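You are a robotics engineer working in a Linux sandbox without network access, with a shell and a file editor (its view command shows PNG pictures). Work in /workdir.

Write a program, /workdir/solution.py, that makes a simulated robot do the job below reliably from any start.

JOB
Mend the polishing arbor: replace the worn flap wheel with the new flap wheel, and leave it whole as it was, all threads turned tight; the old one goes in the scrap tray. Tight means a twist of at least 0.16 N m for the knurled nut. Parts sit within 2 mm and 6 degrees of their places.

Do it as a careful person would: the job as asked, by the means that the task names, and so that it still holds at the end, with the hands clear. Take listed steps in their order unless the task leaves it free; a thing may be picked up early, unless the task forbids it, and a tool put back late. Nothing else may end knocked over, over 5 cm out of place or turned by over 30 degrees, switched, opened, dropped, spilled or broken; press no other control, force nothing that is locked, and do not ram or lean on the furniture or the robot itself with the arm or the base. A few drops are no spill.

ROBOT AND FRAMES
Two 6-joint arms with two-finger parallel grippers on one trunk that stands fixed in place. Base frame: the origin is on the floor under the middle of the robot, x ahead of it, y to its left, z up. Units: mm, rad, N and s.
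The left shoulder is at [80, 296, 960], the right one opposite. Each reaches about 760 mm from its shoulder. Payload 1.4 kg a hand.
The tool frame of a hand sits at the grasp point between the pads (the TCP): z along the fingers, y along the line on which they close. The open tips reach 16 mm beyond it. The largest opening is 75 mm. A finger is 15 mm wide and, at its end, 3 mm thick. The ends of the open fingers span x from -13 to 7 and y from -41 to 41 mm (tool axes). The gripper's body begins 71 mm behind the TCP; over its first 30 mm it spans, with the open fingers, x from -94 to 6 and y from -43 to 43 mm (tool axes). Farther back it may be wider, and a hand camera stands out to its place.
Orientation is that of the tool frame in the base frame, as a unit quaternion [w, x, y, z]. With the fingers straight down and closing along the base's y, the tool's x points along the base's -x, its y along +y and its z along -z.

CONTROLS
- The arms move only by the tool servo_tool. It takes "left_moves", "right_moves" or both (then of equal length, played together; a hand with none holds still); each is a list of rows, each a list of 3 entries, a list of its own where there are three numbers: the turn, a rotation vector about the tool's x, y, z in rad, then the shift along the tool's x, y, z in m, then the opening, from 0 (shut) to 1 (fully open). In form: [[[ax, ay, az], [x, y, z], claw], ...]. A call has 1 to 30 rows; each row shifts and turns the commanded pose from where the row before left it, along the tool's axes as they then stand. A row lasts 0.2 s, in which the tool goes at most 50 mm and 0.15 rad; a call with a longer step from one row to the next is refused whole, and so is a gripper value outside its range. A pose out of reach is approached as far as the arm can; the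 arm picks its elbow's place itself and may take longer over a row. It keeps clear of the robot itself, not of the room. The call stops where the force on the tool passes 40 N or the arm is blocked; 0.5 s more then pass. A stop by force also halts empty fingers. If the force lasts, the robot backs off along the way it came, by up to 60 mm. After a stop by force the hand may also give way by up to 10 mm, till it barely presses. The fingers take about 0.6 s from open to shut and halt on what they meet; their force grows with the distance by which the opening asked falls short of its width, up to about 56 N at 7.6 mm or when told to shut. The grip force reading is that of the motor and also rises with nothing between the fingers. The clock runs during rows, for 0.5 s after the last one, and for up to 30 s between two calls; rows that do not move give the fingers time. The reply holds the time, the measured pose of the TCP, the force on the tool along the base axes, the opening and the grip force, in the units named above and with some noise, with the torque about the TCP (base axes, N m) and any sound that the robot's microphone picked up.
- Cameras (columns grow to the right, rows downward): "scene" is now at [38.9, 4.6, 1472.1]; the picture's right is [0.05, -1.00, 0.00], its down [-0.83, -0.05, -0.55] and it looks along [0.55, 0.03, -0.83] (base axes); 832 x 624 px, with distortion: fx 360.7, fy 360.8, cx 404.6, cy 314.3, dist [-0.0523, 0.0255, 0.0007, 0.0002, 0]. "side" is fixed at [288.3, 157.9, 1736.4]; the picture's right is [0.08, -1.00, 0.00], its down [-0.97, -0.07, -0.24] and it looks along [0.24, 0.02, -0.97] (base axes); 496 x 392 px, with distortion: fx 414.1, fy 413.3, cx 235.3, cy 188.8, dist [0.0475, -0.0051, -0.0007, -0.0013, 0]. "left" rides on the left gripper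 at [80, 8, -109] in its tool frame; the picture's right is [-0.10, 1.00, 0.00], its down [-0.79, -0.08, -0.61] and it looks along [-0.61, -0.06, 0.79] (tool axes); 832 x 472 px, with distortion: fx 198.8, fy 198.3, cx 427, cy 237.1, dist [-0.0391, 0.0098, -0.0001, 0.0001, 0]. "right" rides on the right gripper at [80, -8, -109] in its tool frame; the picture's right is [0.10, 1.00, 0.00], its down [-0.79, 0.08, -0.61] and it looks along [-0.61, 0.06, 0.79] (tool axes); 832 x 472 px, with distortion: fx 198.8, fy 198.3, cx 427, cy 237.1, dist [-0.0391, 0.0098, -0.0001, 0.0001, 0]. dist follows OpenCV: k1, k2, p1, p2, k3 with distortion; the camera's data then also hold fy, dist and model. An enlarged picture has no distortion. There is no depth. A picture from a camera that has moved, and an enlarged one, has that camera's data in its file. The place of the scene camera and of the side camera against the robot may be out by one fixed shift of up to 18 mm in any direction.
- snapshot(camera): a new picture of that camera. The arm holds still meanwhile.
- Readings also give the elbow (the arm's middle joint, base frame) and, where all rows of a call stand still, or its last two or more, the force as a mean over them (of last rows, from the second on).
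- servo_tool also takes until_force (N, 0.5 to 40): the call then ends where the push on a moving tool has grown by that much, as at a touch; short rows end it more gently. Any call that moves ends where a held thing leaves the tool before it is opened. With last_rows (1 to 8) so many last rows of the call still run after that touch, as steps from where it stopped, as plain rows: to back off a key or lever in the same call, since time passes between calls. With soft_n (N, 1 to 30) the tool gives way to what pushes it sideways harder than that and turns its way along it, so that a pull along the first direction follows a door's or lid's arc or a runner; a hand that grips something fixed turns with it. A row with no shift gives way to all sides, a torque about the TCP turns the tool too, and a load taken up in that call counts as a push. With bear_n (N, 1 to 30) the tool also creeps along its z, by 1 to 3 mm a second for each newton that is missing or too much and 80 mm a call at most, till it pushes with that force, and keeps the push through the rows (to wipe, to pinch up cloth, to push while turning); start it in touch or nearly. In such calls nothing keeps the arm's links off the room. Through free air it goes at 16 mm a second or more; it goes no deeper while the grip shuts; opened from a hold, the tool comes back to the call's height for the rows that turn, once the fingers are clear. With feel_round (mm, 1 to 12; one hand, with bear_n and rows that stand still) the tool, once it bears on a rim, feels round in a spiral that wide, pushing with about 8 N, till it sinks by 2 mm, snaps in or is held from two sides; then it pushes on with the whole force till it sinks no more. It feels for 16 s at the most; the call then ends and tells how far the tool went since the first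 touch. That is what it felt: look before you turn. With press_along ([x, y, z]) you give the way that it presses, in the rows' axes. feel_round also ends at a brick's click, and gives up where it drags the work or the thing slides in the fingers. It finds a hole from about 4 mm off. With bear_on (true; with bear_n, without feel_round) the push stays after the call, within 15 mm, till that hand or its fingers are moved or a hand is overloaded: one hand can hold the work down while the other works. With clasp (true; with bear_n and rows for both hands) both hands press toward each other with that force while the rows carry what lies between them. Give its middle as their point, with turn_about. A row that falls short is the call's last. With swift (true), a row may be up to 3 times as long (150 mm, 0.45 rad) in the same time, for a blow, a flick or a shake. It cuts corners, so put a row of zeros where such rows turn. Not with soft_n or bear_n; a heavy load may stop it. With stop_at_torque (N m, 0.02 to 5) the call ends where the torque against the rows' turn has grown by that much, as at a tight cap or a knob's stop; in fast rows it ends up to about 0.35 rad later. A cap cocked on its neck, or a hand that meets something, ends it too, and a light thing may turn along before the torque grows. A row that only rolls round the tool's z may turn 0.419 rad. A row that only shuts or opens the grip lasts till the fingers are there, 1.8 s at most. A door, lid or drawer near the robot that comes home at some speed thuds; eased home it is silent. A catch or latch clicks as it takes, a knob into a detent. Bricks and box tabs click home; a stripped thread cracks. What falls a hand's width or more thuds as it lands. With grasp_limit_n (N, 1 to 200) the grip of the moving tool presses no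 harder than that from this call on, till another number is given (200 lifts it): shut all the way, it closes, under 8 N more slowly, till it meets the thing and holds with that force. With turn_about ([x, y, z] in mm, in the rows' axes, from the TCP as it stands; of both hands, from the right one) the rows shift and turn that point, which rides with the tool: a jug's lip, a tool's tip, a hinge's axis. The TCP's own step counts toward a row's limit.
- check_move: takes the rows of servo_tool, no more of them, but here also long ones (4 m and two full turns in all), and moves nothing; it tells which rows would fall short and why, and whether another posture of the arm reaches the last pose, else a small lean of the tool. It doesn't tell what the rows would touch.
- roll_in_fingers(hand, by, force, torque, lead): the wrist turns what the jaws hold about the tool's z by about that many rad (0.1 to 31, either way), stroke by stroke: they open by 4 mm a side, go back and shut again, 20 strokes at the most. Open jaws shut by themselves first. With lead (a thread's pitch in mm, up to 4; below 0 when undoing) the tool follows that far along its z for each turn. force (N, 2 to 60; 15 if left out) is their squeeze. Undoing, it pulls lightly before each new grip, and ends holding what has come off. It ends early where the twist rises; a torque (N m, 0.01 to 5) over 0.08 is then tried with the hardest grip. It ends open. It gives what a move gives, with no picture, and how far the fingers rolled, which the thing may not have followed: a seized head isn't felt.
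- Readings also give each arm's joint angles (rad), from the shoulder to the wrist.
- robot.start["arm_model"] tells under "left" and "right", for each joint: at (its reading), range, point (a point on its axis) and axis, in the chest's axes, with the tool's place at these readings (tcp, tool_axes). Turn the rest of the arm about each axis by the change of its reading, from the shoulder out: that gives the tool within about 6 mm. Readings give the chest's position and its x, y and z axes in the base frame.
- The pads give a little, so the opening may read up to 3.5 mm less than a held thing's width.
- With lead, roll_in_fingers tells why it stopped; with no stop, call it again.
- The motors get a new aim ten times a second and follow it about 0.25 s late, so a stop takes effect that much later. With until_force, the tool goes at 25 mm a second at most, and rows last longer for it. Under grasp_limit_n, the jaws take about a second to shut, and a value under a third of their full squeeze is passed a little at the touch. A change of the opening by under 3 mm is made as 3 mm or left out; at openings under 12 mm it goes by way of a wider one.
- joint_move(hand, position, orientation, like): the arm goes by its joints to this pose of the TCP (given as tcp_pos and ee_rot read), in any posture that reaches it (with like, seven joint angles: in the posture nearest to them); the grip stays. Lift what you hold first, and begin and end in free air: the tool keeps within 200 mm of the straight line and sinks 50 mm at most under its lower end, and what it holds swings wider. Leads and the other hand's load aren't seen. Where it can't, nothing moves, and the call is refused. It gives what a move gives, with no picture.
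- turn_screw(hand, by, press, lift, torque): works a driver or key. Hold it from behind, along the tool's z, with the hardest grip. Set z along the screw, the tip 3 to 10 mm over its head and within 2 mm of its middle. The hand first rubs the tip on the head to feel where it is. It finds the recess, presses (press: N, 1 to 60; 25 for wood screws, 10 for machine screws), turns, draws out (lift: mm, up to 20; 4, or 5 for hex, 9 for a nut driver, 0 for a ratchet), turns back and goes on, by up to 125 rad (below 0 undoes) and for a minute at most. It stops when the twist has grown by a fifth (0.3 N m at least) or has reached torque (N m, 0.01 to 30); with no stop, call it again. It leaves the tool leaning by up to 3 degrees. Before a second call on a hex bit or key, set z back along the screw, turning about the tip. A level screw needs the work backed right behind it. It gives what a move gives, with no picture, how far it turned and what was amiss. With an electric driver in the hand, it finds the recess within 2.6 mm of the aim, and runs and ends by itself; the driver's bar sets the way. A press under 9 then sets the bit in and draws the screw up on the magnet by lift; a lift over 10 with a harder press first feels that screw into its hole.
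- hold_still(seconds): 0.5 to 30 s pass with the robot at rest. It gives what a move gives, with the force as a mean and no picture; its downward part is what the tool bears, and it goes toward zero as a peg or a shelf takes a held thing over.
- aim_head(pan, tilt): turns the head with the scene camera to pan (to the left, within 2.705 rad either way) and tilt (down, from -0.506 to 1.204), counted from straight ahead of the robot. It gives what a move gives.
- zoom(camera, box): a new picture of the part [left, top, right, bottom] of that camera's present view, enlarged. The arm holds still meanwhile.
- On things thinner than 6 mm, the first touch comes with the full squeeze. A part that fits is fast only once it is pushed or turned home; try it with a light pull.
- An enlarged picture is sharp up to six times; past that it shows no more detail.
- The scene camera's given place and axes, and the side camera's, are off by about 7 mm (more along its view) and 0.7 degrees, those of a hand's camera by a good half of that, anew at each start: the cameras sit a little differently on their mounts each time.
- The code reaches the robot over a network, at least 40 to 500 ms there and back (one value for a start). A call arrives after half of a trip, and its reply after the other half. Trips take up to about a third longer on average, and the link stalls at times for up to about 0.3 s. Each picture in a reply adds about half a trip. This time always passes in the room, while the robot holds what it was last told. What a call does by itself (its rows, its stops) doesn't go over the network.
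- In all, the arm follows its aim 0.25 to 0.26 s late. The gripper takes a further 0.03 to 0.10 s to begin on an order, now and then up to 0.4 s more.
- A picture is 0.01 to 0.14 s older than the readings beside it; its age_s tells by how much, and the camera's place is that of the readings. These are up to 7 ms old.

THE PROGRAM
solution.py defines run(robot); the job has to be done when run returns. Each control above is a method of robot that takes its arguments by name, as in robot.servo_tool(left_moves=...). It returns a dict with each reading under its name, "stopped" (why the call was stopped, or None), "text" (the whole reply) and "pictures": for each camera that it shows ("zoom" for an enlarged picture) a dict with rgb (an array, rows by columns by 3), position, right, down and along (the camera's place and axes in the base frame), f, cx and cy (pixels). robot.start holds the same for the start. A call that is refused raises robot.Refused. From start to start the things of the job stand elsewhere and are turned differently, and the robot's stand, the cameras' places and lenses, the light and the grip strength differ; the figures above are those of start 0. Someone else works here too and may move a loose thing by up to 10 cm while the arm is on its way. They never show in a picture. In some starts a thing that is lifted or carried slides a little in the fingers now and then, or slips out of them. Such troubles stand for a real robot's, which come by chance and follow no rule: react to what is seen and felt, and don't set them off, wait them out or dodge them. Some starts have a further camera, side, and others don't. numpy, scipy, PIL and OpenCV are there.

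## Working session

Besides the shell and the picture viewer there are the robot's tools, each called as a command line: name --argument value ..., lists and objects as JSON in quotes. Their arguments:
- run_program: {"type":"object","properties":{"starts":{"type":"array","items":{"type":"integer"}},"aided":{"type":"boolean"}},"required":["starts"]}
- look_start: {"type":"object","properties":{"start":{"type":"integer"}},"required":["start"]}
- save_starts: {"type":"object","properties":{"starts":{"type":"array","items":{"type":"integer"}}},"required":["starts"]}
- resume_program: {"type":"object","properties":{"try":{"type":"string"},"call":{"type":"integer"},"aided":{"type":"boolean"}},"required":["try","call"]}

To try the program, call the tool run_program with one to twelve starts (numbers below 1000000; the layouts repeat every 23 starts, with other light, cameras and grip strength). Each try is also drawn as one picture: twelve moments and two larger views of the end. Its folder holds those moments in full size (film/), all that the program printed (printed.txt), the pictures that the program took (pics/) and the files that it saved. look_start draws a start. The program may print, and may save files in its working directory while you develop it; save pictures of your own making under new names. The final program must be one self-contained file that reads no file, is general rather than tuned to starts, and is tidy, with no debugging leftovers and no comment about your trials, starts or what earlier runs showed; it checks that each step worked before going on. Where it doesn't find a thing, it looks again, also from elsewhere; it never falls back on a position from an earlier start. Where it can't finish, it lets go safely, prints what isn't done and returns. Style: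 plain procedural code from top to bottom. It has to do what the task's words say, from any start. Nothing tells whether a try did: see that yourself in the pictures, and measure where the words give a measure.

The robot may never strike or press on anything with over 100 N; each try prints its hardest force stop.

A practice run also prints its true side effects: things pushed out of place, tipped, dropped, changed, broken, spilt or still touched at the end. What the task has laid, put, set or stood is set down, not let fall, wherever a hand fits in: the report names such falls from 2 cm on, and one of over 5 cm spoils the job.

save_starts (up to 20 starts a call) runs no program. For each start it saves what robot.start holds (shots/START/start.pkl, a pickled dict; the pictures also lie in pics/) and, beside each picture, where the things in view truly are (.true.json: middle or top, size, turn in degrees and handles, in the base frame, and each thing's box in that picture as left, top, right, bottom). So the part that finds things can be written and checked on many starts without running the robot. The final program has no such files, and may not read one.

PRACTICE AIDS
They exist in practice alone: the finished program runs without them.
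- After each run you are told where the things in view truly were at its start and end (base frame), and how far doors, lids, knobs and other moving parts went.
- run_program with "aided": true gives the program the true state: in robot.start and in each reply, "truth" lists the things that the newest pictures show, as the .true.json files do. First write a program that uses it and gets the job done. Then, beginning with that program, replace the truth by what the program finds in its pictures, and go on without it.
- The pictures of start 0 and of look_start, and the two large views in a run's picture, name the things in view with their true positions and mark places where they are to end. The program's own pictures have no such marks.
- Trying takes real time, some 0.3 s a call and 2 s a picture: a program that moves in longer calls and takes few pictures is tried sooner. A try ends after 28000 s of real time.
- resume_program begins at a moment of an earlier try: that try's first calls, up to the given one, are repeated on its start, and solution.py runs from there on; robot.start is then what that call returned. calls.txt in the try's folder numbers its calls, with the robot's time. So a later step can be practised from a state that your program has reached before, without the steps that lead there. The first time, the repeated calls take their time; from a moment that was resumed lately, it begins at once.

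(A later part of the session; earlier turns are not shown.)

View /workdir/v/a.png

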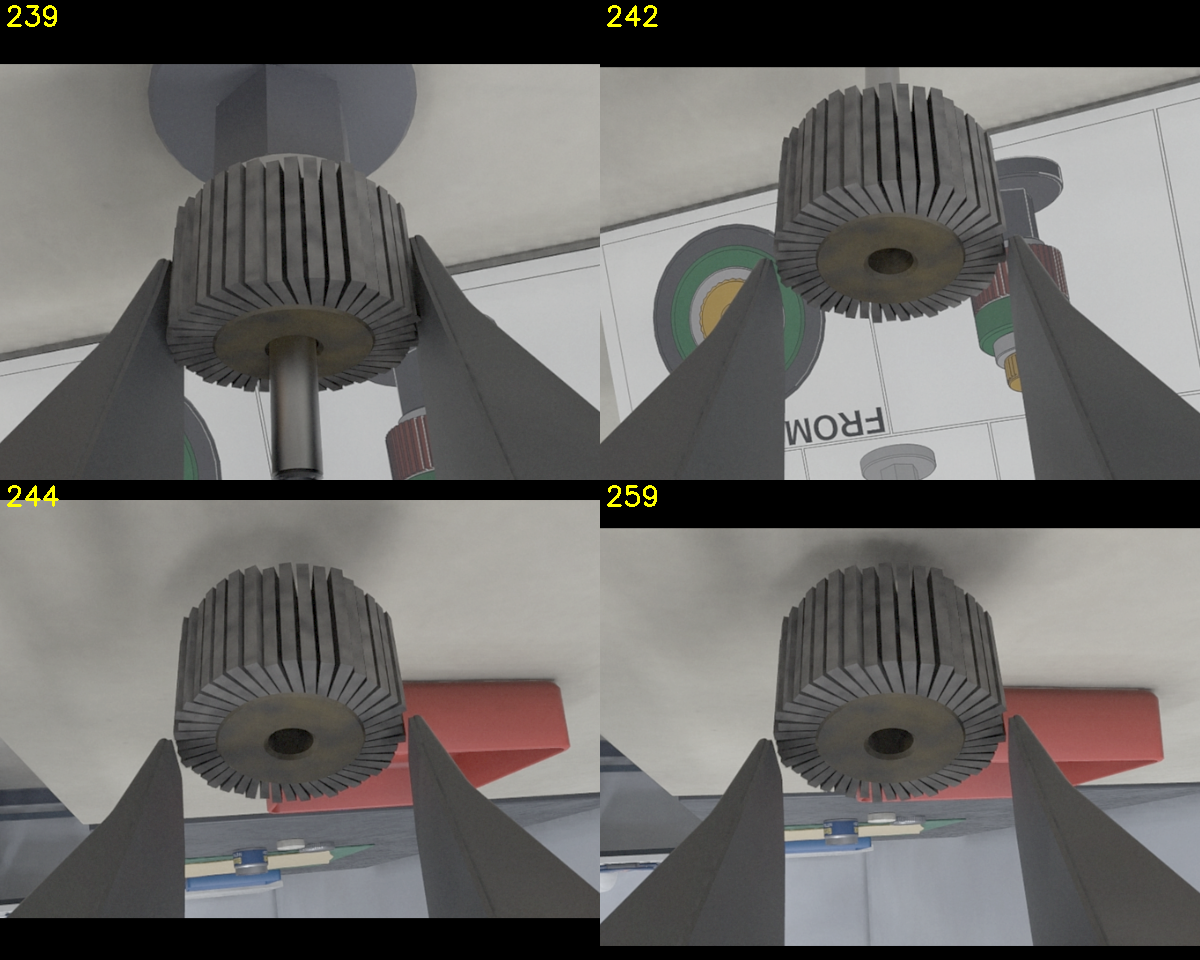

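```bash
cd /workdir && ls && wc -l head.py vis.py models.py arm.py eyes.py scene.py dev.py job.py final.py
```

```text
__pycache__
arm.py
arm_old.py
bak22
bak32
bak34
bak37
bak38
build.sh
dbg.py
depth.py
dev.py
down.pkl
downs.py
dr.sh
e1.py
e2.py
e3.py
e4.py
e5.py
e6.py
e7.py
e8.py
ed.py
exp.py
exp10.py
exp2.py
exp3.py
exp4.py
exp5.py
exp6.py
exp7.py
exp8.py
exp9.py
eyes.py
final.py
head.py
job.py
job_019.py
job_old.py
kin.py
lay.py
lg.sh
lib0.py
log.txt
mkdown.py
mkfinal.py
models.py
mont.py
o1.txt
o2.txt
off.py
pics
resid.py
rs.sh
runs
scene.py
sh.sh
shots
slides.py
solution.py
start0
summ.py
t1.py
t10.py
t11.py
t12.py
t13.py
t14.py
t15.py
t16.py
t17.py
t18.py
t19.py
t2.py
t20.py
t21.py
t22.py
t23.py
t24.py
t25.py
t26.py
t27.py
t28.py
t29.py
t3.py
t30.py
t31.py
t32.py
t33.py
t34.sh
t4.py
t5.py
t6.py
t7.py
t8.py
t9.py
v
vb.py
vf.py
vis.py
    33 head.py
   191 vis.py
    48 models.py
   208 arm.py
    72 eyes.py
   224 scene.py
    26 dev.py
   857 job.py
  1592 final.py
  3251 total
```

```bash
cd /workdir && cat job.py
```

```text
# ---------------------------------------------------------------- getting about

# Balls (x, y, z, radius in the tool frame) that cover the open fingers, the gripper's body and the camera.
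BALLS = np.array([[0, 40, 8, 9], [0, -40, 8, 9], [-12, 42, -18, 16], [-12, -42, -18, 16],
                  [-20, 42, -50, 24], [-20, -42, -50, 24],
                  [-20, 25, -95, 32], [-20, -25, -95, 32], [-70, 25, -95, 32], [-70, -25, -95, 32],
                  [-80, 30, -85, 23], [-80, -30, -85, 23], [-80, 0, -85, 21], [-45, 0, -90, 21],
                  [85, 0, -118, 32], [45, 0, -135, 28]], float)
TILTS = (0.44, 0.52, 0.61, 0.7, 0.78, 0.87, 0.95)
BACKWARD = -0.62    # the least tilt at which the gripper's body clears the table
FORWARD = 0.87      # the greatest tilt at which the camera does
SWINGS = np.arange(-15, 16) * 0.14
HOVER = 52.0
BODY_FRONT = 264.0  # the least x at which the robot's body leaves room for a wrist


def grasp_pose(foot, tips, yaw, tilt):
    """The pose with the pads on either side of an upright axis and the fingertips so far above its foot."""
    out = np.array([np.cos(yaw), np.sin(yaw), 0])
    return foot + (tips + 15 * np.cos(tilt) + 7 * np.sin(tilt)) * UP - 9 * np.sin(tilt) * out, leaning(yaw, tilt)


def beneath(name, foot, axis):
    """The place on which a part rests, however it leans."""
    return foot + PARTS[name]['height'] / 2 * axis - depth_of(name, axis) * UP


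def holding_pose(hand, place, yaw, most=FORWARD):
    """The pose that has the held part on a place, upright or as nearly so as the hand can lean."""
    name, foot, axis = hand['held']
    tilt = np.arctan2(-axis[0], -axis[2])
    rot = leaning(yaw, tilt)
    rot = turn(np.cross(rot @ axis, UP)) @ rot @ turn([0, tilt - np.clip(tilt, BACKWARD, most), 0])
    return place - beneath(name, rot @ foot, rot @ axis), rot


def tipped_pose(name, yaw, tilt):
    """The pose with the pads on either side of a part that leans or lies on its side."""
    tips = max(depth_of(name, S['tipped'][name]) - 9, PARTS[name]['tips'])
    return grasp_pose(S['lying'][name], tips, yaw, tilt)


def held_pose(hand):
    """The foot and the axis of the held part."""
    here, facing = pose_of(hand)
    return here + facing @ hand['held'][1], facing @ hand['held'][2]


def arbor_pose(height, swing=0.0):
    """The pose with the pads on either side of the shaft and the fingertips at this height on it."""
    return grasp_pose(S['arbor'], height, S['yaw'] + swing, S['tilt'])


def standing(but=None):
    """The solids of the arbor and of the parts that lie about."""
    solids = solids_of(arbor_model(S['on']), S['arbor'], UP)
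    for name, foot in S['lying'].items():
        solids += solids_of(PARTS[name], foot, UP) * (name != but)
    return solids


def posts(but=None):
    """What is in the way, as upright posts: x, y, radius and top."""
    rim = tray_corners(S['tray'])[4:]
    rim = np.concatenate([np.linspace(a, b, 10) for a, b in zip(rim, np.roll(rim, 1, 0))])
    return np.array([[*foot[:2], radius + 1, foot[2] + height] for foot, _, radius, height in standing(but)]
                    + [[x, y, 2, z] for x, y, z in rim])


def room(hand, pose, things):
    """The least gap between these posts and the hand with what it holds."""
    def gaps(points):
        return np.linalg.norm(points[:, None, :2] - things[:, :2], axis=2) - things[:, 2], points[:, 2:] - things[:, 3]
    beside, above = gaps(pose[0] + BALLS[:, :3] @ pose[1].T)
    least = (np.hypot(np.maximum(beside, 0), np.maximum(above, 0)) - BALLS[:, 3:]).min()
    if hand['held']:
        name, foot, axis = hand['held']
        beside, above = gaps(beneath(name, pose[0] + pose[1] @ foot, pose[1] @ axis)[None])
        least = min(least, np.maximum(beside - PARTS[name]['width'] / 2, above).min())
    return least


def bare_at(point):
    """How far around a point the table is bare."""
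    cell = np.clip(np.rint((point - GRID[0, 0])[:2] / CELL).astype(int), 0, np.subtract(GRID.shape[:2], 1))
    return S['bare'][cell[0], cell[1]]


def choose_lean(hand, foot, pose_at, swings, tilts=(None,), but=None, strain=True):
    """The yaw and tilt in which the hand best gets down to a foot on the table, or None."""
    things, options = posts(but), []
    for swing in swings:
        yaw = heading(hand, foot) + swing
        crowded = sum(bare_at(foot + turn(yaw * UP) @ [0, side, 0]) == 0 for side in (-58, -46, 46, 58))
        cost = abs(swing - S['side']) + 0.2 * crowded
        options += [(cost + 0.26 * rank, yaw, tilt) for rank, tilt in enumerate(tilts)]
    for gap, bend in [(20, 0.85), (12, 0.7), (6, 0.55)][:1 + 2 * strain]:
        for _, yaw, tilt in sorted(options):
            pose = pose_at(yaw, tilt)
            wrist, camera = pose[0] + [[-44, 0, -200], [97, 0, -96]] @ pose[1].T
            if (wrist[0] > BODY_FRONT + gap and camera[2] > foot[2] + gap / 2 and room(hand, pose, things) > gap
                    and in_reach(hand, pose, bend) and in_reach(hand, raised(pose, HOVER + 8), bend - 0.12)):
                return yaw, tilt
    return None


def lean_to_pick(hand, name, foot, least=0.0, strain=True, widest=1.2):
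    return choose_lean(hand, foot, lambda *lean: grasp_pose(foot, PARTS[name]['tips'], *lean),
                       SWINGS[abs(SWINGS) < widest], [tilt for tilt in TILTS + (0.3, 0.15, 0.0) if tilt >= least],
                       name, strain)


def nearest_hands(place):
    return sorted(S['hands'], key=lambda hand: np.linalg.norm(hand['points'][0] - place))


def lean_to_right(name):
    """The hand and the lean for a part that does not stand: its rim square to the jaws, its top in view."""
    place, axis = S['lying'][name], S['tipped'][name]
    tilts = (0.68, 0.56, 0.44, 0.8, 0.3, 0.15) if abs(axis[2]) < 0.6 else (0.44, 0.3, 0.56, 0.15, 0.68, 0.8)
    for askew, side, hand in product((0.08, 0.25, 0.55), (1, -1), nearest_hands(place)):
        x, y, z = turn(-np.outer(heading(hand, place) + SWINGS, UP)).dot(side * axis).T
        lean = choose_lean(hand, place, lambda *lean: tipped_pose(name, *lean),
                           SWINGS[(abs(y) < askew) & (x < 0.5 * z)], tilts, name)
        if lean:
            S['tipped'][name] = side * axis
            return hand, lean
    raise Crowded('the %s has tipped over out of reach' % name)


def lean_to_place(hand, foot, strain=True):
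    return choose_lean(hand, foot, lambda yaw, _: holding_pose(hand, foot, yaw),
                       SWINGS[abs(SWINGS) < (1.6 if strain else 1.2)], strain=strain)


def overhead(hand, pose, level):
    """A pose above another at a level, drawn in toward the shoulder as far as the reach demands."""
    pose = raised(pose, max(level - pose[0][2], 0))
    inward = unit((hand['points'][0] - pose[0]) * [1, 1, 0])
    for _ in range(10):
        if in_reach(hand, pose, 0.55):
            break
        pose = pose[0] + 6 * inward, pose[1]
    return pose


def travel(hand, goal):
    """Go to a pose: straight where the way is clear, else over the top of the arbor."""
    for other in S['hands']:
        if other is not hand:
            rest(other)
    start, things = pose_of(hand), posts()
    least = min(15, room(hand, start, things), room(hand, goal, things)) - 3
    for level in (0, TABLE + SHAFT + 55, TABLE + SHAFT + 85, TABLE + SHAFT + 115):
        way = [start, overhead(hand, start, level), overhead(hand, goal, level), goal]
        if all(room(hand, pose, things) > least for a, b in zip(way, way[1:]) for pose in between(a, b, 10)):
            break
    glide(hand, *way[1:], step=28)


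def rest_pose(hand, swing=0.0):
    side = np.sign(hand['points'][0][1])
    return np.array([230, 470 * side, 1040.0]), leaning((0.78 - swing) * side, 0.3)


def rest(hand):
    """Take the hand out of the way and out of the scene camera's view."""
    if hand['resting']:
        return
    if hand['read'][0][2] < TABLE + SHAFT + 100:
        glide(hand, overhead(hand, pose_of(hand), TABLE + SHAFT + 85), step=28)
    glide(hand, rest_pose(hand), step=42)
    rebase(hand)
    hand['resting'] = True


# ---------------------------------------------------------------- surveying

def table_views():
    """Whole pictures of the table: from the head, turned three ways, then from each hand."""
    robot = S['robot']
    for pan in (0.1, 0.45, -0.3):
        robot.aim_head(pan=pan, tilt=1.0)
        view = make_view(robot.snapshot(camera='scene')['pictures']['scene'])
        yield toned(dict(view, camera='scene', at=view['at'] + S['offset']))
    for hand in S['hands']:
        glide(hand, rest_pose(hand, 1.0))
        height, width = hand['whole']['rgb'].shape[:2]
        view = make_view(robot.zoom(camera=hand['name'], box=[0, 0, width, height])['pictures']['zoom'])
        yield toned(dict(mounted(hand, view), camera=hand['name']))
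        rest(hand)


def is_on_arbor(whole, name):
    """Whether a whole picture shows a part on its seat."""
    model, below = arbor_model(S['on'] + [name]), arbor_model(S['on'])
    view = closer(whole, box_of(model, S['arbor'], UP), 10)
    foot = fit_model(view, model, S['arbor'], UP, 8, 20)[0]
    like = likeness(view, dict(model, marks=model['marks'][len(below['marks']):]), foot[None, None])[0, 0]
    note('on arbor?', name, like)
    return like > 0.3


def look_on_shaft(whole, name):
    """Note where a whole picture shows a part on the arbor: on its seat or askew on the tip."""
    seated = is_on_arbor(whole, name)
    askew = None if seated and name == 'nut' else spot_on_tip(whole, name)
    if askew and not (name == 'nut' and S['threaded']):
        S['lying'][name], S['tipped'][name] = askew
    elif seated or askew:
        S['on'].append(name)
    return bool(seated or askew)


def look_for(whole, name, tipped):
    """Note where a whole picture shows the tray or a part; False if it does not."""
    if name == 'tray':
        found = spot_tray(whole)
        S['tray'] = S['tray'] if found is None else found
    elif tipped and S['tray'] is not None:
        found = spot_tipped(whole, name, standing(name))
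        if found is not None:
            S['lying'][name], S['tipped'][name] = found
    else:
        found = spot_part(whole, name, standing(name))
        if found is not None:
            S['lying'][name] = found
        elif name not in S['lying'] and name in next_on_arbor():
            return look_on_shaft(whole, name)
    return found is not None


def look_for_arbor(whole, lost, trusted):
    """Note where a whole picture shows the arbor, on which a lost part may be; False if it does not."""
    for names in [S['on']] + [S['on'] + [lost]] * (lost in next_on_arbor()):
        foot = spot_thing(whole, arbor_model(names), 0.33)
        if foot is not None:
            off = (S['arbor'] - foot) * [1, 1, 0]
            if trusted and whole['camera'] == 'scene' and np.linalg.norm(S['offset'] + off) < 45:
                S['offset'], whole['at'], foot = S['offset'] + off, whole['at'] + off, foot + off
            S['arbor'], S['bare'] = foot, bare_table(whole, foot)
            return True
    return False


def survey(lost=None, trusted=False):
    """Find the arbor, the tray, the loose parts, one that is lost, and the bare table.

    With trusted, the hand has just seen the arbor, which tells how far off the scene camera is."""
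    for hand in S['hands']:
        rest(hand)
    S['on'], S['tipped'] = [name for name in S['on'] if name != lost], {}
    S['lying'].pop(lost, None)
    missing = ['arbor', 'tray', *S['lying']] + [lost] * bool(lost)
    for tipped in (False, True):
        for whole in table_views():
            if 'arbor' not in missing or look_for_arbor(whole, lost, trusted):
                missing = [name for name in missing if name != 'arbor' and not look_for(whole, name, tipped)]
            if not missing:
                break
        # A part that something covers is looked for again when its turn comes.
        missing = [name for name in missing if name not in S['lying']]
        if not missing:
            note('SURVEY', S['arbor'], S['tray'], S['lying'], S['tipped'], S['on'], 'offset', S['offset'], 't', NOW[0])
            return
    raise Trouble('not found: ' + ', '.join(missing))


def next_on_arbor():
    """The parts whose seat is the top of what is on the arbor."""
    top = max([52] + [PARTS[name]['seat'] + PARTS[name]['height'] for name in S['on']])
    return [name for name in PARTS if PARTS[name]['seat'] == top]


# ---------------------------------------------------------------- seeing with the hand

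def guesses(hand, model, foot, sure):
    """Places at which to look for a thing that should be near a foot, each with whether it should be right there."""
    if sure:
        yield foot, True
    view = toned(hand_view(hand, box_of(model, foot, UP), 75), foot + 2 * AROUND)
    scores = likeness(view, model, foot + AROUND)
    note('sight', AROUND.reshape(-1, 3)[scores.argmax()], scores.max())
    if scores.max() > 0.25:
        yield foot + AROUND.reshape(-1, 3)[scores.argmax()], False
        yield foot, False


def locate(hand, model, foot, sure, enough, others=()):
    """Find an upright thing near a place, and from its lean the hand's skew; gives its foot and the view."""
    here, facing = pose_of(hand)
    half = model['hulls'][-1][0][-1][1] / 2
    fits = [(foot, UP, 0.0, None)]
    for guess, near in guesses(hand, model, foot, sure):
        pad, across, deep = (28, 6, 6) if near else (38, 10, 16)
        view = hand_view(hand, box_of(model, guess, UP), pad, 4.5)
        for lean in ([0, 0, 0], [0, 0.06, 0], [0, -0.06, 0], [0, 0, 0.07], [0, 0, -0.07]):
            axis = turn(facing @ lean) @ UP
            found = fit_model(view, model, guess + half * (UP - axis), axis, across, deep, 0.08, others)
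            fits.append((*fit_model(view, model, *found[:2], 0, 4, 0.08, others), view))
            if fits[-1][2] > enough:
                break
        if fits[-1][2] > enough:
            break
    foot, axis, share, view = max(fits, key=lambda found: found[2])
    if share < 0.85 * enough or axis[2] < 0.98 or abs(foot[2] - TABLE) > 28:
        raise Slip('a thing is not where it was')
    fix = turn(np.cross(axis, UP))
    hand['skew'] = fix @ hand['skew']
    return here + fix @ (foot - here), mounted(hand, view)


def see_arbor(hand, sure=True):
    """Find the arbor anew, and the nut's rise on it."""
    others = solids_of(PARTS[hand['held'][0]], *held_pose(hand)) if hand['held'] else []
    model = arbor_model([name for name in S['on'] if name != 'nut'])
    if 'nut' in S['on']:
        model['hulls'].append((disc(15.5, 17, 1, PARTS['nut']['seat'] + S['rise'] - 1), None))
    S['arbor'], view = locate(hand, model, S['arbor'], sure, 0.66, others)
    S['skew'] = hand['skew']
    note('arbor', S['arbor'], 'skew', np.degrees(angle_between(np.eye(3), hand['skew'])))
    if 'nut' in S['on']:
        seat = S['arbor'] + PARTS['nut']['seat'] * UP
        for guess in [S['rise']] + [0] * (not S['threaded']):
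            mirrored = [(seat, UP, 17, guess + 3)]
< truncated lines 326-499 >
...r + shift, lean[0])
            return True
    raise Slip('the tray is not where it was')


# ---------------------------------------------------------------- on the shaft

def plan_strokes(hand):
    """Choose the hand's lean at the arbor and the widest swing about it that the arm can make."""
    S['yaw'] = heading(hand, S['arbor'])
    options = [(2.2 * tilt - swing, swing, tilt) for swing in (1.05, 0.9, 0.75, 0.6, 0.45) for tilt in TILTS]
    for _, S['swing'], S['tilt'] in sorted(options):
        if all(in_reach(hand, arbor_pose(SHAFT + 20, side * S['swing']), 0.9) for side in (-1, 0, 1)):
            return
    raise Trouble('the arbor is out of reach')


def meet_arbor(hand):
    """Bring the open hand over the arbor and find that."""
    plan_strokes(hand)
    hand['skew'], S['angle'] = S['skew'], 0.0
    play(hand, [1.0])
    for yaw in S['yaw'] + np.array([0, 0.4, -0.4, 0]):
        travel(hand, grasp_pose(S['arbor'] - turn(yaw * UP) @ [30, 0, 0], SHAFT + 35, yaw, S['tilt']))
        if find_fingers(hand):
            break
    see_arbor(hand, sure=False)


def seat_of(name):
    return PARTS[name]['seat'] + (S['rise'] - S['seated'] if name == 'nut' else 0)


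def take_off(hand, name):
    """Take the top part off the shaft."""
    note('TAKE', name, 't', NOW[0])
    meet_arbor(hand)
    glide(hand, arbor_pose(SHAFT + 20), arbor_pose(seat_of(name) + PARTS[name]['height'] + 5))
    see_arbor(hand)
    settle(hand, arbor_pose(seat_of(name) + PARTS[name]['tips']))
    shut_on(hand, name, S['arbor'] + seat_of(name) * UP)
    low = pose_of(hand)
    glide(hand, raised(low, 9), step=4)
    tr(name, 'arbor')
    if hand['read'][0][2] - low[0][2] < 4:
        S['threaded'] = name == 'nut'
        let_go(hand, 1.0)
        raise Slip('the %s does not lift' % name)
    S['on'].remove(name)
    glide(hand, raised(low, SHAFT + 14 - seat_of(name)), step=7)
    tr(name, 'arbor')
    see_held(hand)


def thread_on(hand, over):
    """Bring the held part onto the tip of the shaft; over(height) is the pose that has its foot so high on it."""
    name = hand['held'][0]
    travel(hand, over(SHAFT + 20))
    see_arbor(hand, sure=False)
    for nudge in np.outer([0, 0, -2, 2, -4, 4], turn(S['yaw'] * UP)[:, 0]):
        for _ in range(4):
            see_held(hand)
            settle(hand, over(SHAFT + 6, nudge), 0.7, 2.5)
            see_arbor(hand)
            miss = held_pose(hand)[0] - S['arbor'] - nudge
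            note('miss', miss, np.degrees(held_pose(hand)[1][:2])); tr(name, 'arbor')
            if np.hypot(*miss[:2]) < 1.0:
                break
        ease(hand, over(SHAFT - 8, nudge), 1.5)
        see_arbor(hand)
        see_held(hand)
        miss = held_pose(hand)[0] - S['arbor']
        note('down', miss, np.degrees(held_pose(hand)[1][:2])); tr(name, 'arbor')
        if miss[2] < SHAFT - 3 and np.hypot(*(miss - nudge / 2)[:2]) < 4:
            return
        glide(hand, over(SHAFT + 8, nudge))
    raise Slip('the %s does not go onto the shaft' % name)


def put_on(hand):
    """Set the held part on its seat; False where the hand does not get there as it holds it."""
    name = hand['held'][0]
    note('PUT ON', name, 't', NOW[0])
    plan_strokes(hand)
    hand['skew'], S['rise'] = S['skew'], S['seated'] + THREAD

    def over(height, nudge=0):
        return holding_pose(hand, S['arbor'] + height * UP + nudge, S['yaw'] + S['side'], np.pi)
    see_held(hand)
    if not (in_reach(hand, over(SHAFT + 20), 0.75) and in_reach(hand, over(seat_of(name)), 0.75)):
        return False
    thread_on(hand, over)
    seat = seat_of(name)
    if seat < SHAFT - 15:
        glide(hand, over(seat + 4), step=7)
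        for depth in (3, 9, 15):
            ease(hand, over(seat - depth))
            if held_pose(hand)[0][2] < S['arbor'][2] + seat + 3:
                break
    tr(name, 'arbor')
    if held_pose(hand)[0][2] > S['arbor'][2] + seat + 8:
        raise Slip('the %s sticks on the shaft' % name)
    let_go(hand, 1.0)
    S['on'].append(name)
    glide(hand, raised(pose_of(hand), SHAFT + 15 - seat))
    see_arbor(hand)
    tr(name, 'arbor')
    return True


# ---------------------------------------------------------------- the nut

def swing_to(hand, goal, pose_at, force=0.0, before=(), step=0.13):
    """Swing the hand about the shaft to an angle."""
    angles = np.linspace(S['angle'], goal, int(abs(goal - S['angle']) / step) + 2)
    S['angle'] = goal
    play(hand, [*before, *leading(hand, [pose_at(angle) for angle in angles], force)])


def gauge_strokes(hand, sides):
    """See from the middle and both ends of the swing how far the hand is off its readings; gives the nut's rise."""
    meet_arbor(hand)
    seen = []
    for side in sides:
        swing_to(hand, side * S['swing'], lambda angle: as_read(hand, arbor_pose(SHAFT + 18, angle)))
        see_arbor(hand, sure=False)
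        seen.append(np.r_[S['arbor'], angle_between(np.eye(3), hand['skew']), S['rise']])
    S['gauge'] = np.polyfit(sides, np.array(seen)[:, :6], 2)
    return np.median(seen, 0)[6]


def start_stroke(hand):
    """Bring the open fingers to either side of the nut; gives for each angle of the swing the pose as it reads."""
    height = PARTS['nut']['seat'] + S['rise'] + PARTS['nut']['tips']
    settle(hand, arbor_pose(height, S['angle']), 2, 2)
    now = np.r_[S['arbor'], angle_between(np.eye(3), hand['skew'])] - np.polyval(S['gauge'], S['angle'] / S['swing'])

    def pose_at(angle):
        seen = now + np.polyval(S['gauge'], angle / S['swing'])
        position, rot = grasp_pose(seen[:3], height, S['yaw'] + angle, S['tilt'])
        return position, turn(-seen[3:]) @ rot
    return pose_at


def stroke(hand, goal, pose_at, force):
    """Turn the nut while pressing on it, which keeps the arbor from turning along."""
    if hand['claw'] > 0:
        shut(hand, 'nut')
    swing_to(hand, goal, pose_at, force)
    tr('nut', 'arbor')
    if not grips(hand, 'nut'):
        raise Slip('the fingers have lost the nut')


def swing_back(hand, goal, pose_at):
    """Let go of the nut, swing to an angle and see what the stroke did."""
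    slack = aim_for(hand, joints_at(hand, pose_at(S['angle'])))
    swing_to(hand, goal, pose_at, before=[slack, slack, 0.62])
    see_arbor(hand)


def undo_nut(hand):
    """Turn the nut till it has risen by the length of its thread, and a good turn more."""
    rise = gauge_strokes(hand, (1, 0, -1))
    seated, spare = S.setdefault('seated', rise), 0.0
    for _ in range(70):
        pose_at = start_stroke(hand)
        stroke(hand, S['swing'], pose_at, 24 if S['rise'] - seated < 0.6 else 7)
        spare += 2 * S['swing'] * (S['rise'] - seated > THREAD - 1.6)
        S['rise'] = min(S['rise'] + 0.24 * 2 * S['swing'], THREAD + 1)
        swing_back(hand, 0.0 if spare > 7.5 else -S['swing'], pose_at)
        if spare > 7.5:
            S['threaded'] = False
            survey(trusted=True)
            return
    raise Trouble('the nut does not come undone')


def screw_nut(hand):
    """Run the nut down, and turn it on in short steps till the wrist feels it tight.

    False where it has slid down the shaft, as it does when it is upside down."""
    note('SCREW t', NOW[0])
    gauge_strokes(hand, (-1, 0, 1))
    twists, dragged = [0.0] * 3, 0.0
    for _ in range(70):
        if not S['threaded'] and S['rise'] - S['seated'] < 2:
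            return False
        S['threaded'] |= S['rise'] - S['seated'] < THREAD - 2
        pose_at = start_stroke(hand)
        if S['rise'] - S['seated'] > 1.3:
            stroke(hand, -S['swing'], pose_at, 7)
            S['friction'].append(hand['moment'][2])
        while S['angle'] > -S['swing']:
            step = np.interp(twists[-1], [0.06, 0.12, TIGHT], [0.25, 0.12, 0.05])
            stroke(hand, max(S['angle'] - step, -S['swing']), pose_at, 26 if max(twists[-3:]) > 0.12 else 20)
            twists.append(hand['moment'][2] - np.median(S['friction']))
            dragged += step * (twists[-1] > 0.14)
            note('twist', twists[-1], dragged)
            twist = np.mean(twists[-3:])
            if twist > (TIGHT if dragged < 0.7 else 0.8 * TIGHT) or dragged > 1.4:
                swing_back(hand, S['angle'], pose_at)
                if twist < 0.75 * TIGHT or S['rise'] - S['seated'] > 1.3:
                    raise Trouble('the nut does not get tight')
                note('TIGHT t', NOW[0])
                return True
        swing_back(hand, S['swing'], pose_at)
    raise Trouble('the nut does not run down its thread')


# ---------------------------------------------------------------- the job

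def recover(name):
    """Get the hands clear, and find everything anew."""
    for hand in S['hands']:
        if hand['held'] and grips(hand, name):
            hand['claw'] = 0.0
            S['lying'].pop(name, None)
        elif not hand['resting']:
            hand['held'] = None
            let_go(hand, 1.0)
    stood = None if name in S['tipped'] else S['lying'].get(name)
    survey(None if any(hand['held'] for hand in S['hands']) else name)
    # A part that has not moved, and yet could not be taken, may lean on something.
    if stood is not None and name in S['lying'] and np.linalg.norm(S['lying'][name] - stood) < 15:
        S['tipped'].setdefault(name, UP)


def fetch(name, taker, least):
    """Take a part from where it is; if it can be, with the hand and the tilt that are needed where it is to go."""
    left = S['hands'][0]
    if name in S['on']:
        if name == 'nut' and S['threaded']:
            undo_nut(left)
        take_off(left, name)
        return left
    foot = S['lying'][name]
    for hand, tilt, widest in [(taker, least, 1.2), *product(nearest_hands(foot), [0], [1.2]),
                               *product(nearest_hands(foot), [0], [2.0])]:
        lean = lean_to_pick(hand, name, foot, tilt, widest=widest)
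        if lean:
            pick_up(hand, name, lean)
            return hand
    raise Crowded('the %s is out of reach' % name)


def turn_over(hand):
    """Take the nut off again and lay it on its side, such that standing it up turns it over."""
    note('TURN OVER', NOW[0])
    take_off(hand, 'nut')
    park(hand, hand, 0.7)
    hand = fetch('nut', hand, 0.7)
    name, foot, axis = hand['held']
    hand['held'] = name, foot + PARTS[name]['height'] * axis, -axis
    park(hand, hand, 0)


def tray_hand(name):
    """The hand that best gets down into the tray, and the tilt that it needs there."""
    for hand, strain, floor in product(nearest_hands(S['tray'][:3]), (False, True), tray_spots()):
        lean = lean_to_pick(hand, name, floor, TILTS[0], strain)
        if lean:
            return hand, lean[1]
    raise Trouble('the tray is out of reach')


def arrived(name, goal):
    """Whether a part is known to be where it is to go."""
    if goal == 'arbor' or name not in S['lying']:
        return goal == 'arbor' and name in S['on']
    if goal == 'tray':
        return in_tray(S['lying'][name])
    return name not in S['tipped'] and (goal == 'table' or np.linalg.norm(S['lying'][name] - S['former']) > 30)


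def make_room(name):
    """Move the nearest other part aside; False if there is none near."""
    near = sorted((np.linalg.norm(foot - S['lying'][name]), other) for other, foot in S['lying'].items()
                  if other != name and not in_tray(foot))
    if not near or near[0][0] > 110:
        return False
    note('MAKE ROOM', name, near[0], 't', NOW[0])
    S['former'] = S['lying'][near[0][1]]
    bring(near[0][1], 'side')
    return True


def bring(name, goal):
    """Bring a part to the table, the side, the tray or the arbor, by way of the table where one grip does not do."""
    amiss = False
    for S['side'] in (0, 0, 0, 0.3, -0.3) * 3:
        try:
            if amiss:
                recover(name)
                amiss = False
            if arrived(name, goal):
                if (name, goal) != ('nut', 'arbor') or screw_nut(S['hands'][0]):
                    return
                turn_over(S['hands'][0])
            taker, least = tray_hand(name) if goal == 'tray' else (S['hands'][0], S.get('tilt', 0))
            if name in S['tipped']:
                park(pick_tipped(name), taker, least)
                continue
            hand = next((hand for hand in S['hands'] if hand['held']), None) or fetch(name, taker, least)
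            if not (put_in_tray(hand) if goal == 'tray' else goal == 'arbor' and hand is taker and put_on(hand)):
                park(hand, taker, least)
        except Slip as slip:
            note('SLIP', name, slip, 't', NOW[0]); tr(name, 'arbor')
            amiss = True
        except Crowded:
            if goal == 'side' or not make_room(name):
                raise
    raise Trouble('the %s does not get to the %s' % (name, goal))


def stand_down():
    """Set down what is held, open the hands and take them clear, each as far as that can be done."""
    for hand in S['hands']:
        with suppress(Slip, Trouble, S['robot'].Refused):
            if hand['held']:
                park(hand, hand, 0)
        with suppress(Slip, Trouble, S['robot'].Refused):
            if not hand['held']:
                let_go(hand, 1.0)
            rest(hand)


def run(robot):
    S.clear()
    S.update(robot=robot,
             on=['worn wheel', 'fleece wheel', 'flange', 'nut'],    # what is on the arbor, from below
             lying={}, tipped={},                                   # the places of loose parts; axes of those that lean
             arbor=np.zeros(3), tray=None,                          # their places, once seen
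             threaded=True, rise=0.0,                               # the nut, and its height over its seat
             friction=[0.06],                                       # torques that the wrist read on a loose nut
             offset=np.zeros(3), skew=np.eye(3),                    # errors of the head's camera and of the left hand
             side=0)                                                # swing of the approach, varied after a failure
    steps = [('nut', 'table'), ('flange', 'table'), ('fleece wheel', 'table'), ('worn wheel', 'tray'),
             ('new wheel', 'arbor'), ('fleece wheel', 'arbor'), ('flange', 'arbor'), ('nut', 'arbor')]
    done = resume(); steps = steps[done:]
    if not done:
        S['hands'] = new_hand('left'), new_hand('right')
    try:
        if not done:
            survey('new wheel')
        while steps:
            bring(*steps[0])
            del steps[0]
            checkpoint(8 - len(steps))
        steps = [('worn wheel', 'tray')]
        survey('worn wheel')
        bring(*steps[0])
        for hand in S['hands']:
            rest(hand)
        note('DONE t', NOW[0])
    except (Slip, Trouble, robot.Refused) as trouble:
        note('TROUBLE', trouble, 't', NOW[0])
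        stand_down()
        print('Stopped: %s. Not done: %s.' % (trouble, ', '.join('%s to the %s' % step for step in steps)))
```

```bash
cd /workdir && sed -n 322,502p job.py
```

```text
    if 'nut' in S['on']:
        seat = S['arbor'] + PARTS['nut']['seat'] * UP
        for guess in [S['rise']] + [0] * (not S['threaded']):
            mirrored = [(seat, UP, 17, guess + 3)]
            nut, _, share = fit_model(view, PARTS['nut'], seat + guess * UP, UP, 5, 1.5, 0, mirrored)
            rise = np.linalg.lstsq(np.c_[UP, nut + 16 * UP - view['at']], nut - seat, rcond=None)[0][0]
            note('nut rise', rise, 'off', nut - seat - rise * UP, share)
            if share > 0.55 and -1 < rise < THREAD + 3:
                S['rise'] = rise
                break


def see_held(hand):
    """Find how the held part sits in the fingers."""
    name, (here, facing), (foot, axis) = hand['held'][0], pose_of(hand), held_pose(hand)
    view = hand_view(hand, box_of(PARTS[name], foot, axis), 25, 3.5)
    fits = []
    for pitch in (0, 0.13, -0.13, 0.26, -0.26, 0.4, -0.4):
        rot = turn(facing[:, 1] * pitch)
        found = fit_model(view, PARTS[name], here + rot @ (foot - here), rot @ axis, 9, 7, 0.08)
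        fits.append(fit_model(view, PARTS[name], *found[:2], 0, 4, 0.08))
        if fits[-1][2] > PARTS[name]['crisp']:
            break
    foot, axis, share = max(fits, key=lambda found: found[2])
    if share > 0.5 * PARTS[name]['crisp']:
        hand['held'] = name, facing.T @ (foot - here), facing.T @ axis
    note('held', *hand['held'], share)


# ---------------------------------------------------------------- on the table and in the tray

def shut(hand, name):
    """Shut the fingers and check by their width that they have a part."""
    play(hand, [0.0])
    if not grips(hand, name):
        if name in S['on'] and hand['width'] > PARTS[name]['width']:
            # They have met the wider part below, so they reach lower than their picture showed.
            hand['shift'] = hand['shift'] - 2 * UP @ pose_of(hand)[1]
        raise Slip('the fingers missed the %s' % name)


def shut_on(hand, name, foot, axis=UP):
    """Grip a part in order to carry it."""
    shut(hand, name)
    here, facing = pose_of(hand)
    hand['held'] = name, facing.T @ (foot - here) * [1, 0, 1], facing.T @ axis
    see_held(hand)


def pick_up(hand, name, lean):
    """Take a part that stands on the table or in the tray."""
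    part, foot = lying_model(name), S['lying'][name]
    note('PICK', hand['name'], name, lean, 't', NOW[0])
    play(hand, [1.0])
    travel(hand, grasp_pose(foot, HOVER + 8, *lean))
    find_fingers(hand)
    foot = locate(hand, part, foot, False, 0.8 * part['crisp'])[0]
    for _ in range(3):
        pose = grasp_pose(foot, part['tips'], *lean)
        if room(hand, pose, posts(name)) < 0 or not in_reach(hand, raised(pose, HOVER), 0.35):
            break
        glide(hand, grasp_pose(foot, part['height'] + 10, *lean))
        before, foot = foot, locate(hand, part, foot, False, 0.8 * part['crisp'])[0]
        tr(name)
        if np.linalg.norm(foot - before) < 6:
            settle(hand, grasp_pose(foot, part['tips'] - 1.5, *lean), 2)
            shut_on(hand, name, foot)
            del S['lying'][name]
            glide(hand, raised(pose_of(hand), HOVER))
            tr(name)
            return
    raise Slip('the %s does not lie as it seemed' % name)


def pick_tipped(name):
    """Take a part that leans or lies on its side by its rim; gives the hand."""
    for above in (35, 8):
        hand, lean = lean_to_right(name)
        note('PICK TIPPED', hand['name'], name, lean, 't', NOW[0])
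        place, depth = S['lying'][name], depth_of(name, S['tipped'][name])
        play(hand, [1.0])
        travel(hand, grasp_pose(place, 2 * depth + above, *lean))
        find_fingers(hand)
        for guess, _ in guesses(hand, tipped_model(name), place, True):
            guess = guess + depth * UP
            middle, axis, share = fit_tipped(hand_view(hand, cube(name, guess), 40, 4.5), name, guess)
            note('tipped', middle, axis, share); tr(name)
            if share > 0.75 * PARTS[name]['crisp'] and abs(middle[2] - guess[2]) < 40:
                break
        else:
            raise Slip('the %s does not lie as it seemed' % name)
        axis = axis if axis @ S['tipped'][name] > 0 else -axis
        S['lying'][name], S['tipped'][name] = middle - depth_of(name, axis) * UP, axis
    if room(hand, tipped_pose(name, *lean), posts(name)) < 0:
        raise Slip('the %s does not lie as it seemed' % name)
    settle(hand, tipped_pose(name, *lean), 2)
    shut_on(hand, name, middle - PARTS[name]['height'] / 2 * axis, axis)
    del S['lying'][name], S['tipped'][name]
    glide(hand, raised(pose_of(hand), HOVER))
    return hand


def set_down(hand, foot, yaw):
    """Lower the held part from above a place till it stands, and let go."""
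    name = hand['held'][0]
    see_held(hand)
    pose = holding_pose(hand, foot, yaw)
    glide(hand, raised(pose, HOVER - 8), raised(pose, 12))
    for depth in (6, 14, 22, None):
        if depth is None or hand['read'][0][2] - pose[0][2] > 24:
            raise Slip('the %s does not come to stand' % name)
        glide(hand, raised(pose, -depth), step=6)
        if hand['read'][0][2] - pose[0][2] + depth > 5:
            break
    foot, axis = held_pose(hand)
    let_go(hand, min(1.0, (PARTS[name]['width'] + 18) / 75))
    S['lying'][name] = beneath(name, foot, axis)
    if axis[2] < 0.47:
        S['tipped'][name] = axis
    glide(hand, raised(pose_of(hand), HOVER + 8))
    note('PUT', name, foot, 't', NOW[0]); tr(name)


def choose_spot(hand, taker, least):
    """A bare place where this hand can set its part down and from which the taker can pick it up."""
    name, things = hand['held'][0], posts()
    spots = GRID[::3, ::3].reshape(-1, 3)
    gaps = (np.linalg.norm(spots[:, None, :2] - things[:, :2], axis=2) - things[:, 2]).min(1)
    gaps = np.minimum(gaps, S['bare'][::3, ::3].ravel())
    reach = np.max([np.linalg.norm((spots - h['points'][0])[:, :2], axis=1) for h in (hand, taker)], 0)
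    cost = (0.2 * np.linalg.norm(spots - S['arbor'], axis=1) + 2 * np.maximum(85 - gaps, 0)
            + 0.3 * np.maximum(reach - 450, 0) + 0.3 * np.maximum(300 - reach, 0))
    usable_spots = [k for k in cost.argsort() if gaps[k] > 44 and 230 < reach[k] < 600]
    for strain in (False, True):
        for spot in spots[usable_spots[:150]]:
            lean = lean_to_place(hand, spot, strain)
            if lean and lean_to_pick(taker, name, spot, least, strain):
                return spot, lean[0]
    raise Trouble('there is no place for the %s' % name)


def park(hand, taker, least):
    """Set the held part down on the table."""
    spot, yaw = choose_spot(hand, taker, least)
    travel(hand, holding_pose(hand, spot + HOVER * UP, yaw))
    set_down(hand, spot, yaw)


def in_tray(foot):
    return (abs(turn(-S['tray'][3] / 100 * UP) @ (foot - S['tray'][:3]))[:2] < TRAY[:2] - 18).all()


def tray_spots():
    """Places on the tray's floor, the middle first."""
    spots = [[0, 0, 4], [22, 0, 4], [-22, 0, 4], [22, 14, 4], [22, -14, 4], [-22, 14, 4], [-22, -14, 4]]
    return S['tray'][:3] + spots @ turn(S['tray'][3] / 100 * UP).T


def put_in_tray(hand):
    """Set the held part down in the tray; False where the hand does not get there."""
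    for _ in range(4):
        for strain, floor in product((False, hand is S['hands'][1] or S['tray'][1] > 0), tray_spots()):
            lean = lean_to_place(hand, floor, strain)
            if lean:
                break
        else:
            return False
        travel(hand, holding_pose(hand, floor + (HOVER + 8) * UP, lean[0]))
        view = hand_view(hand, tray_corners(S['tray']), 120)
        rim = np.int32(project(view, np.array(box_of(PARTS[hand['held'][0]], *held_pose(hand)))))
        cv2.fillConvexPoly(view['covered'], cv2.convexHull(rim), 1)
        tray = fit_tray(view, np.r_[S['tray'][:2], TABLE, S['tray'][3]], [0, 1, 2, 3])
        if tray is None:
            break
        shift, S['tray'] = (tray - S['tray'])[:3], tray
        tr('tray')
        if np.hypot(*shift[:2]) < 15:
            set_down(hand, floor + shift, lean[0])
            return True
    raise Slip('the tray is not where it was')
```

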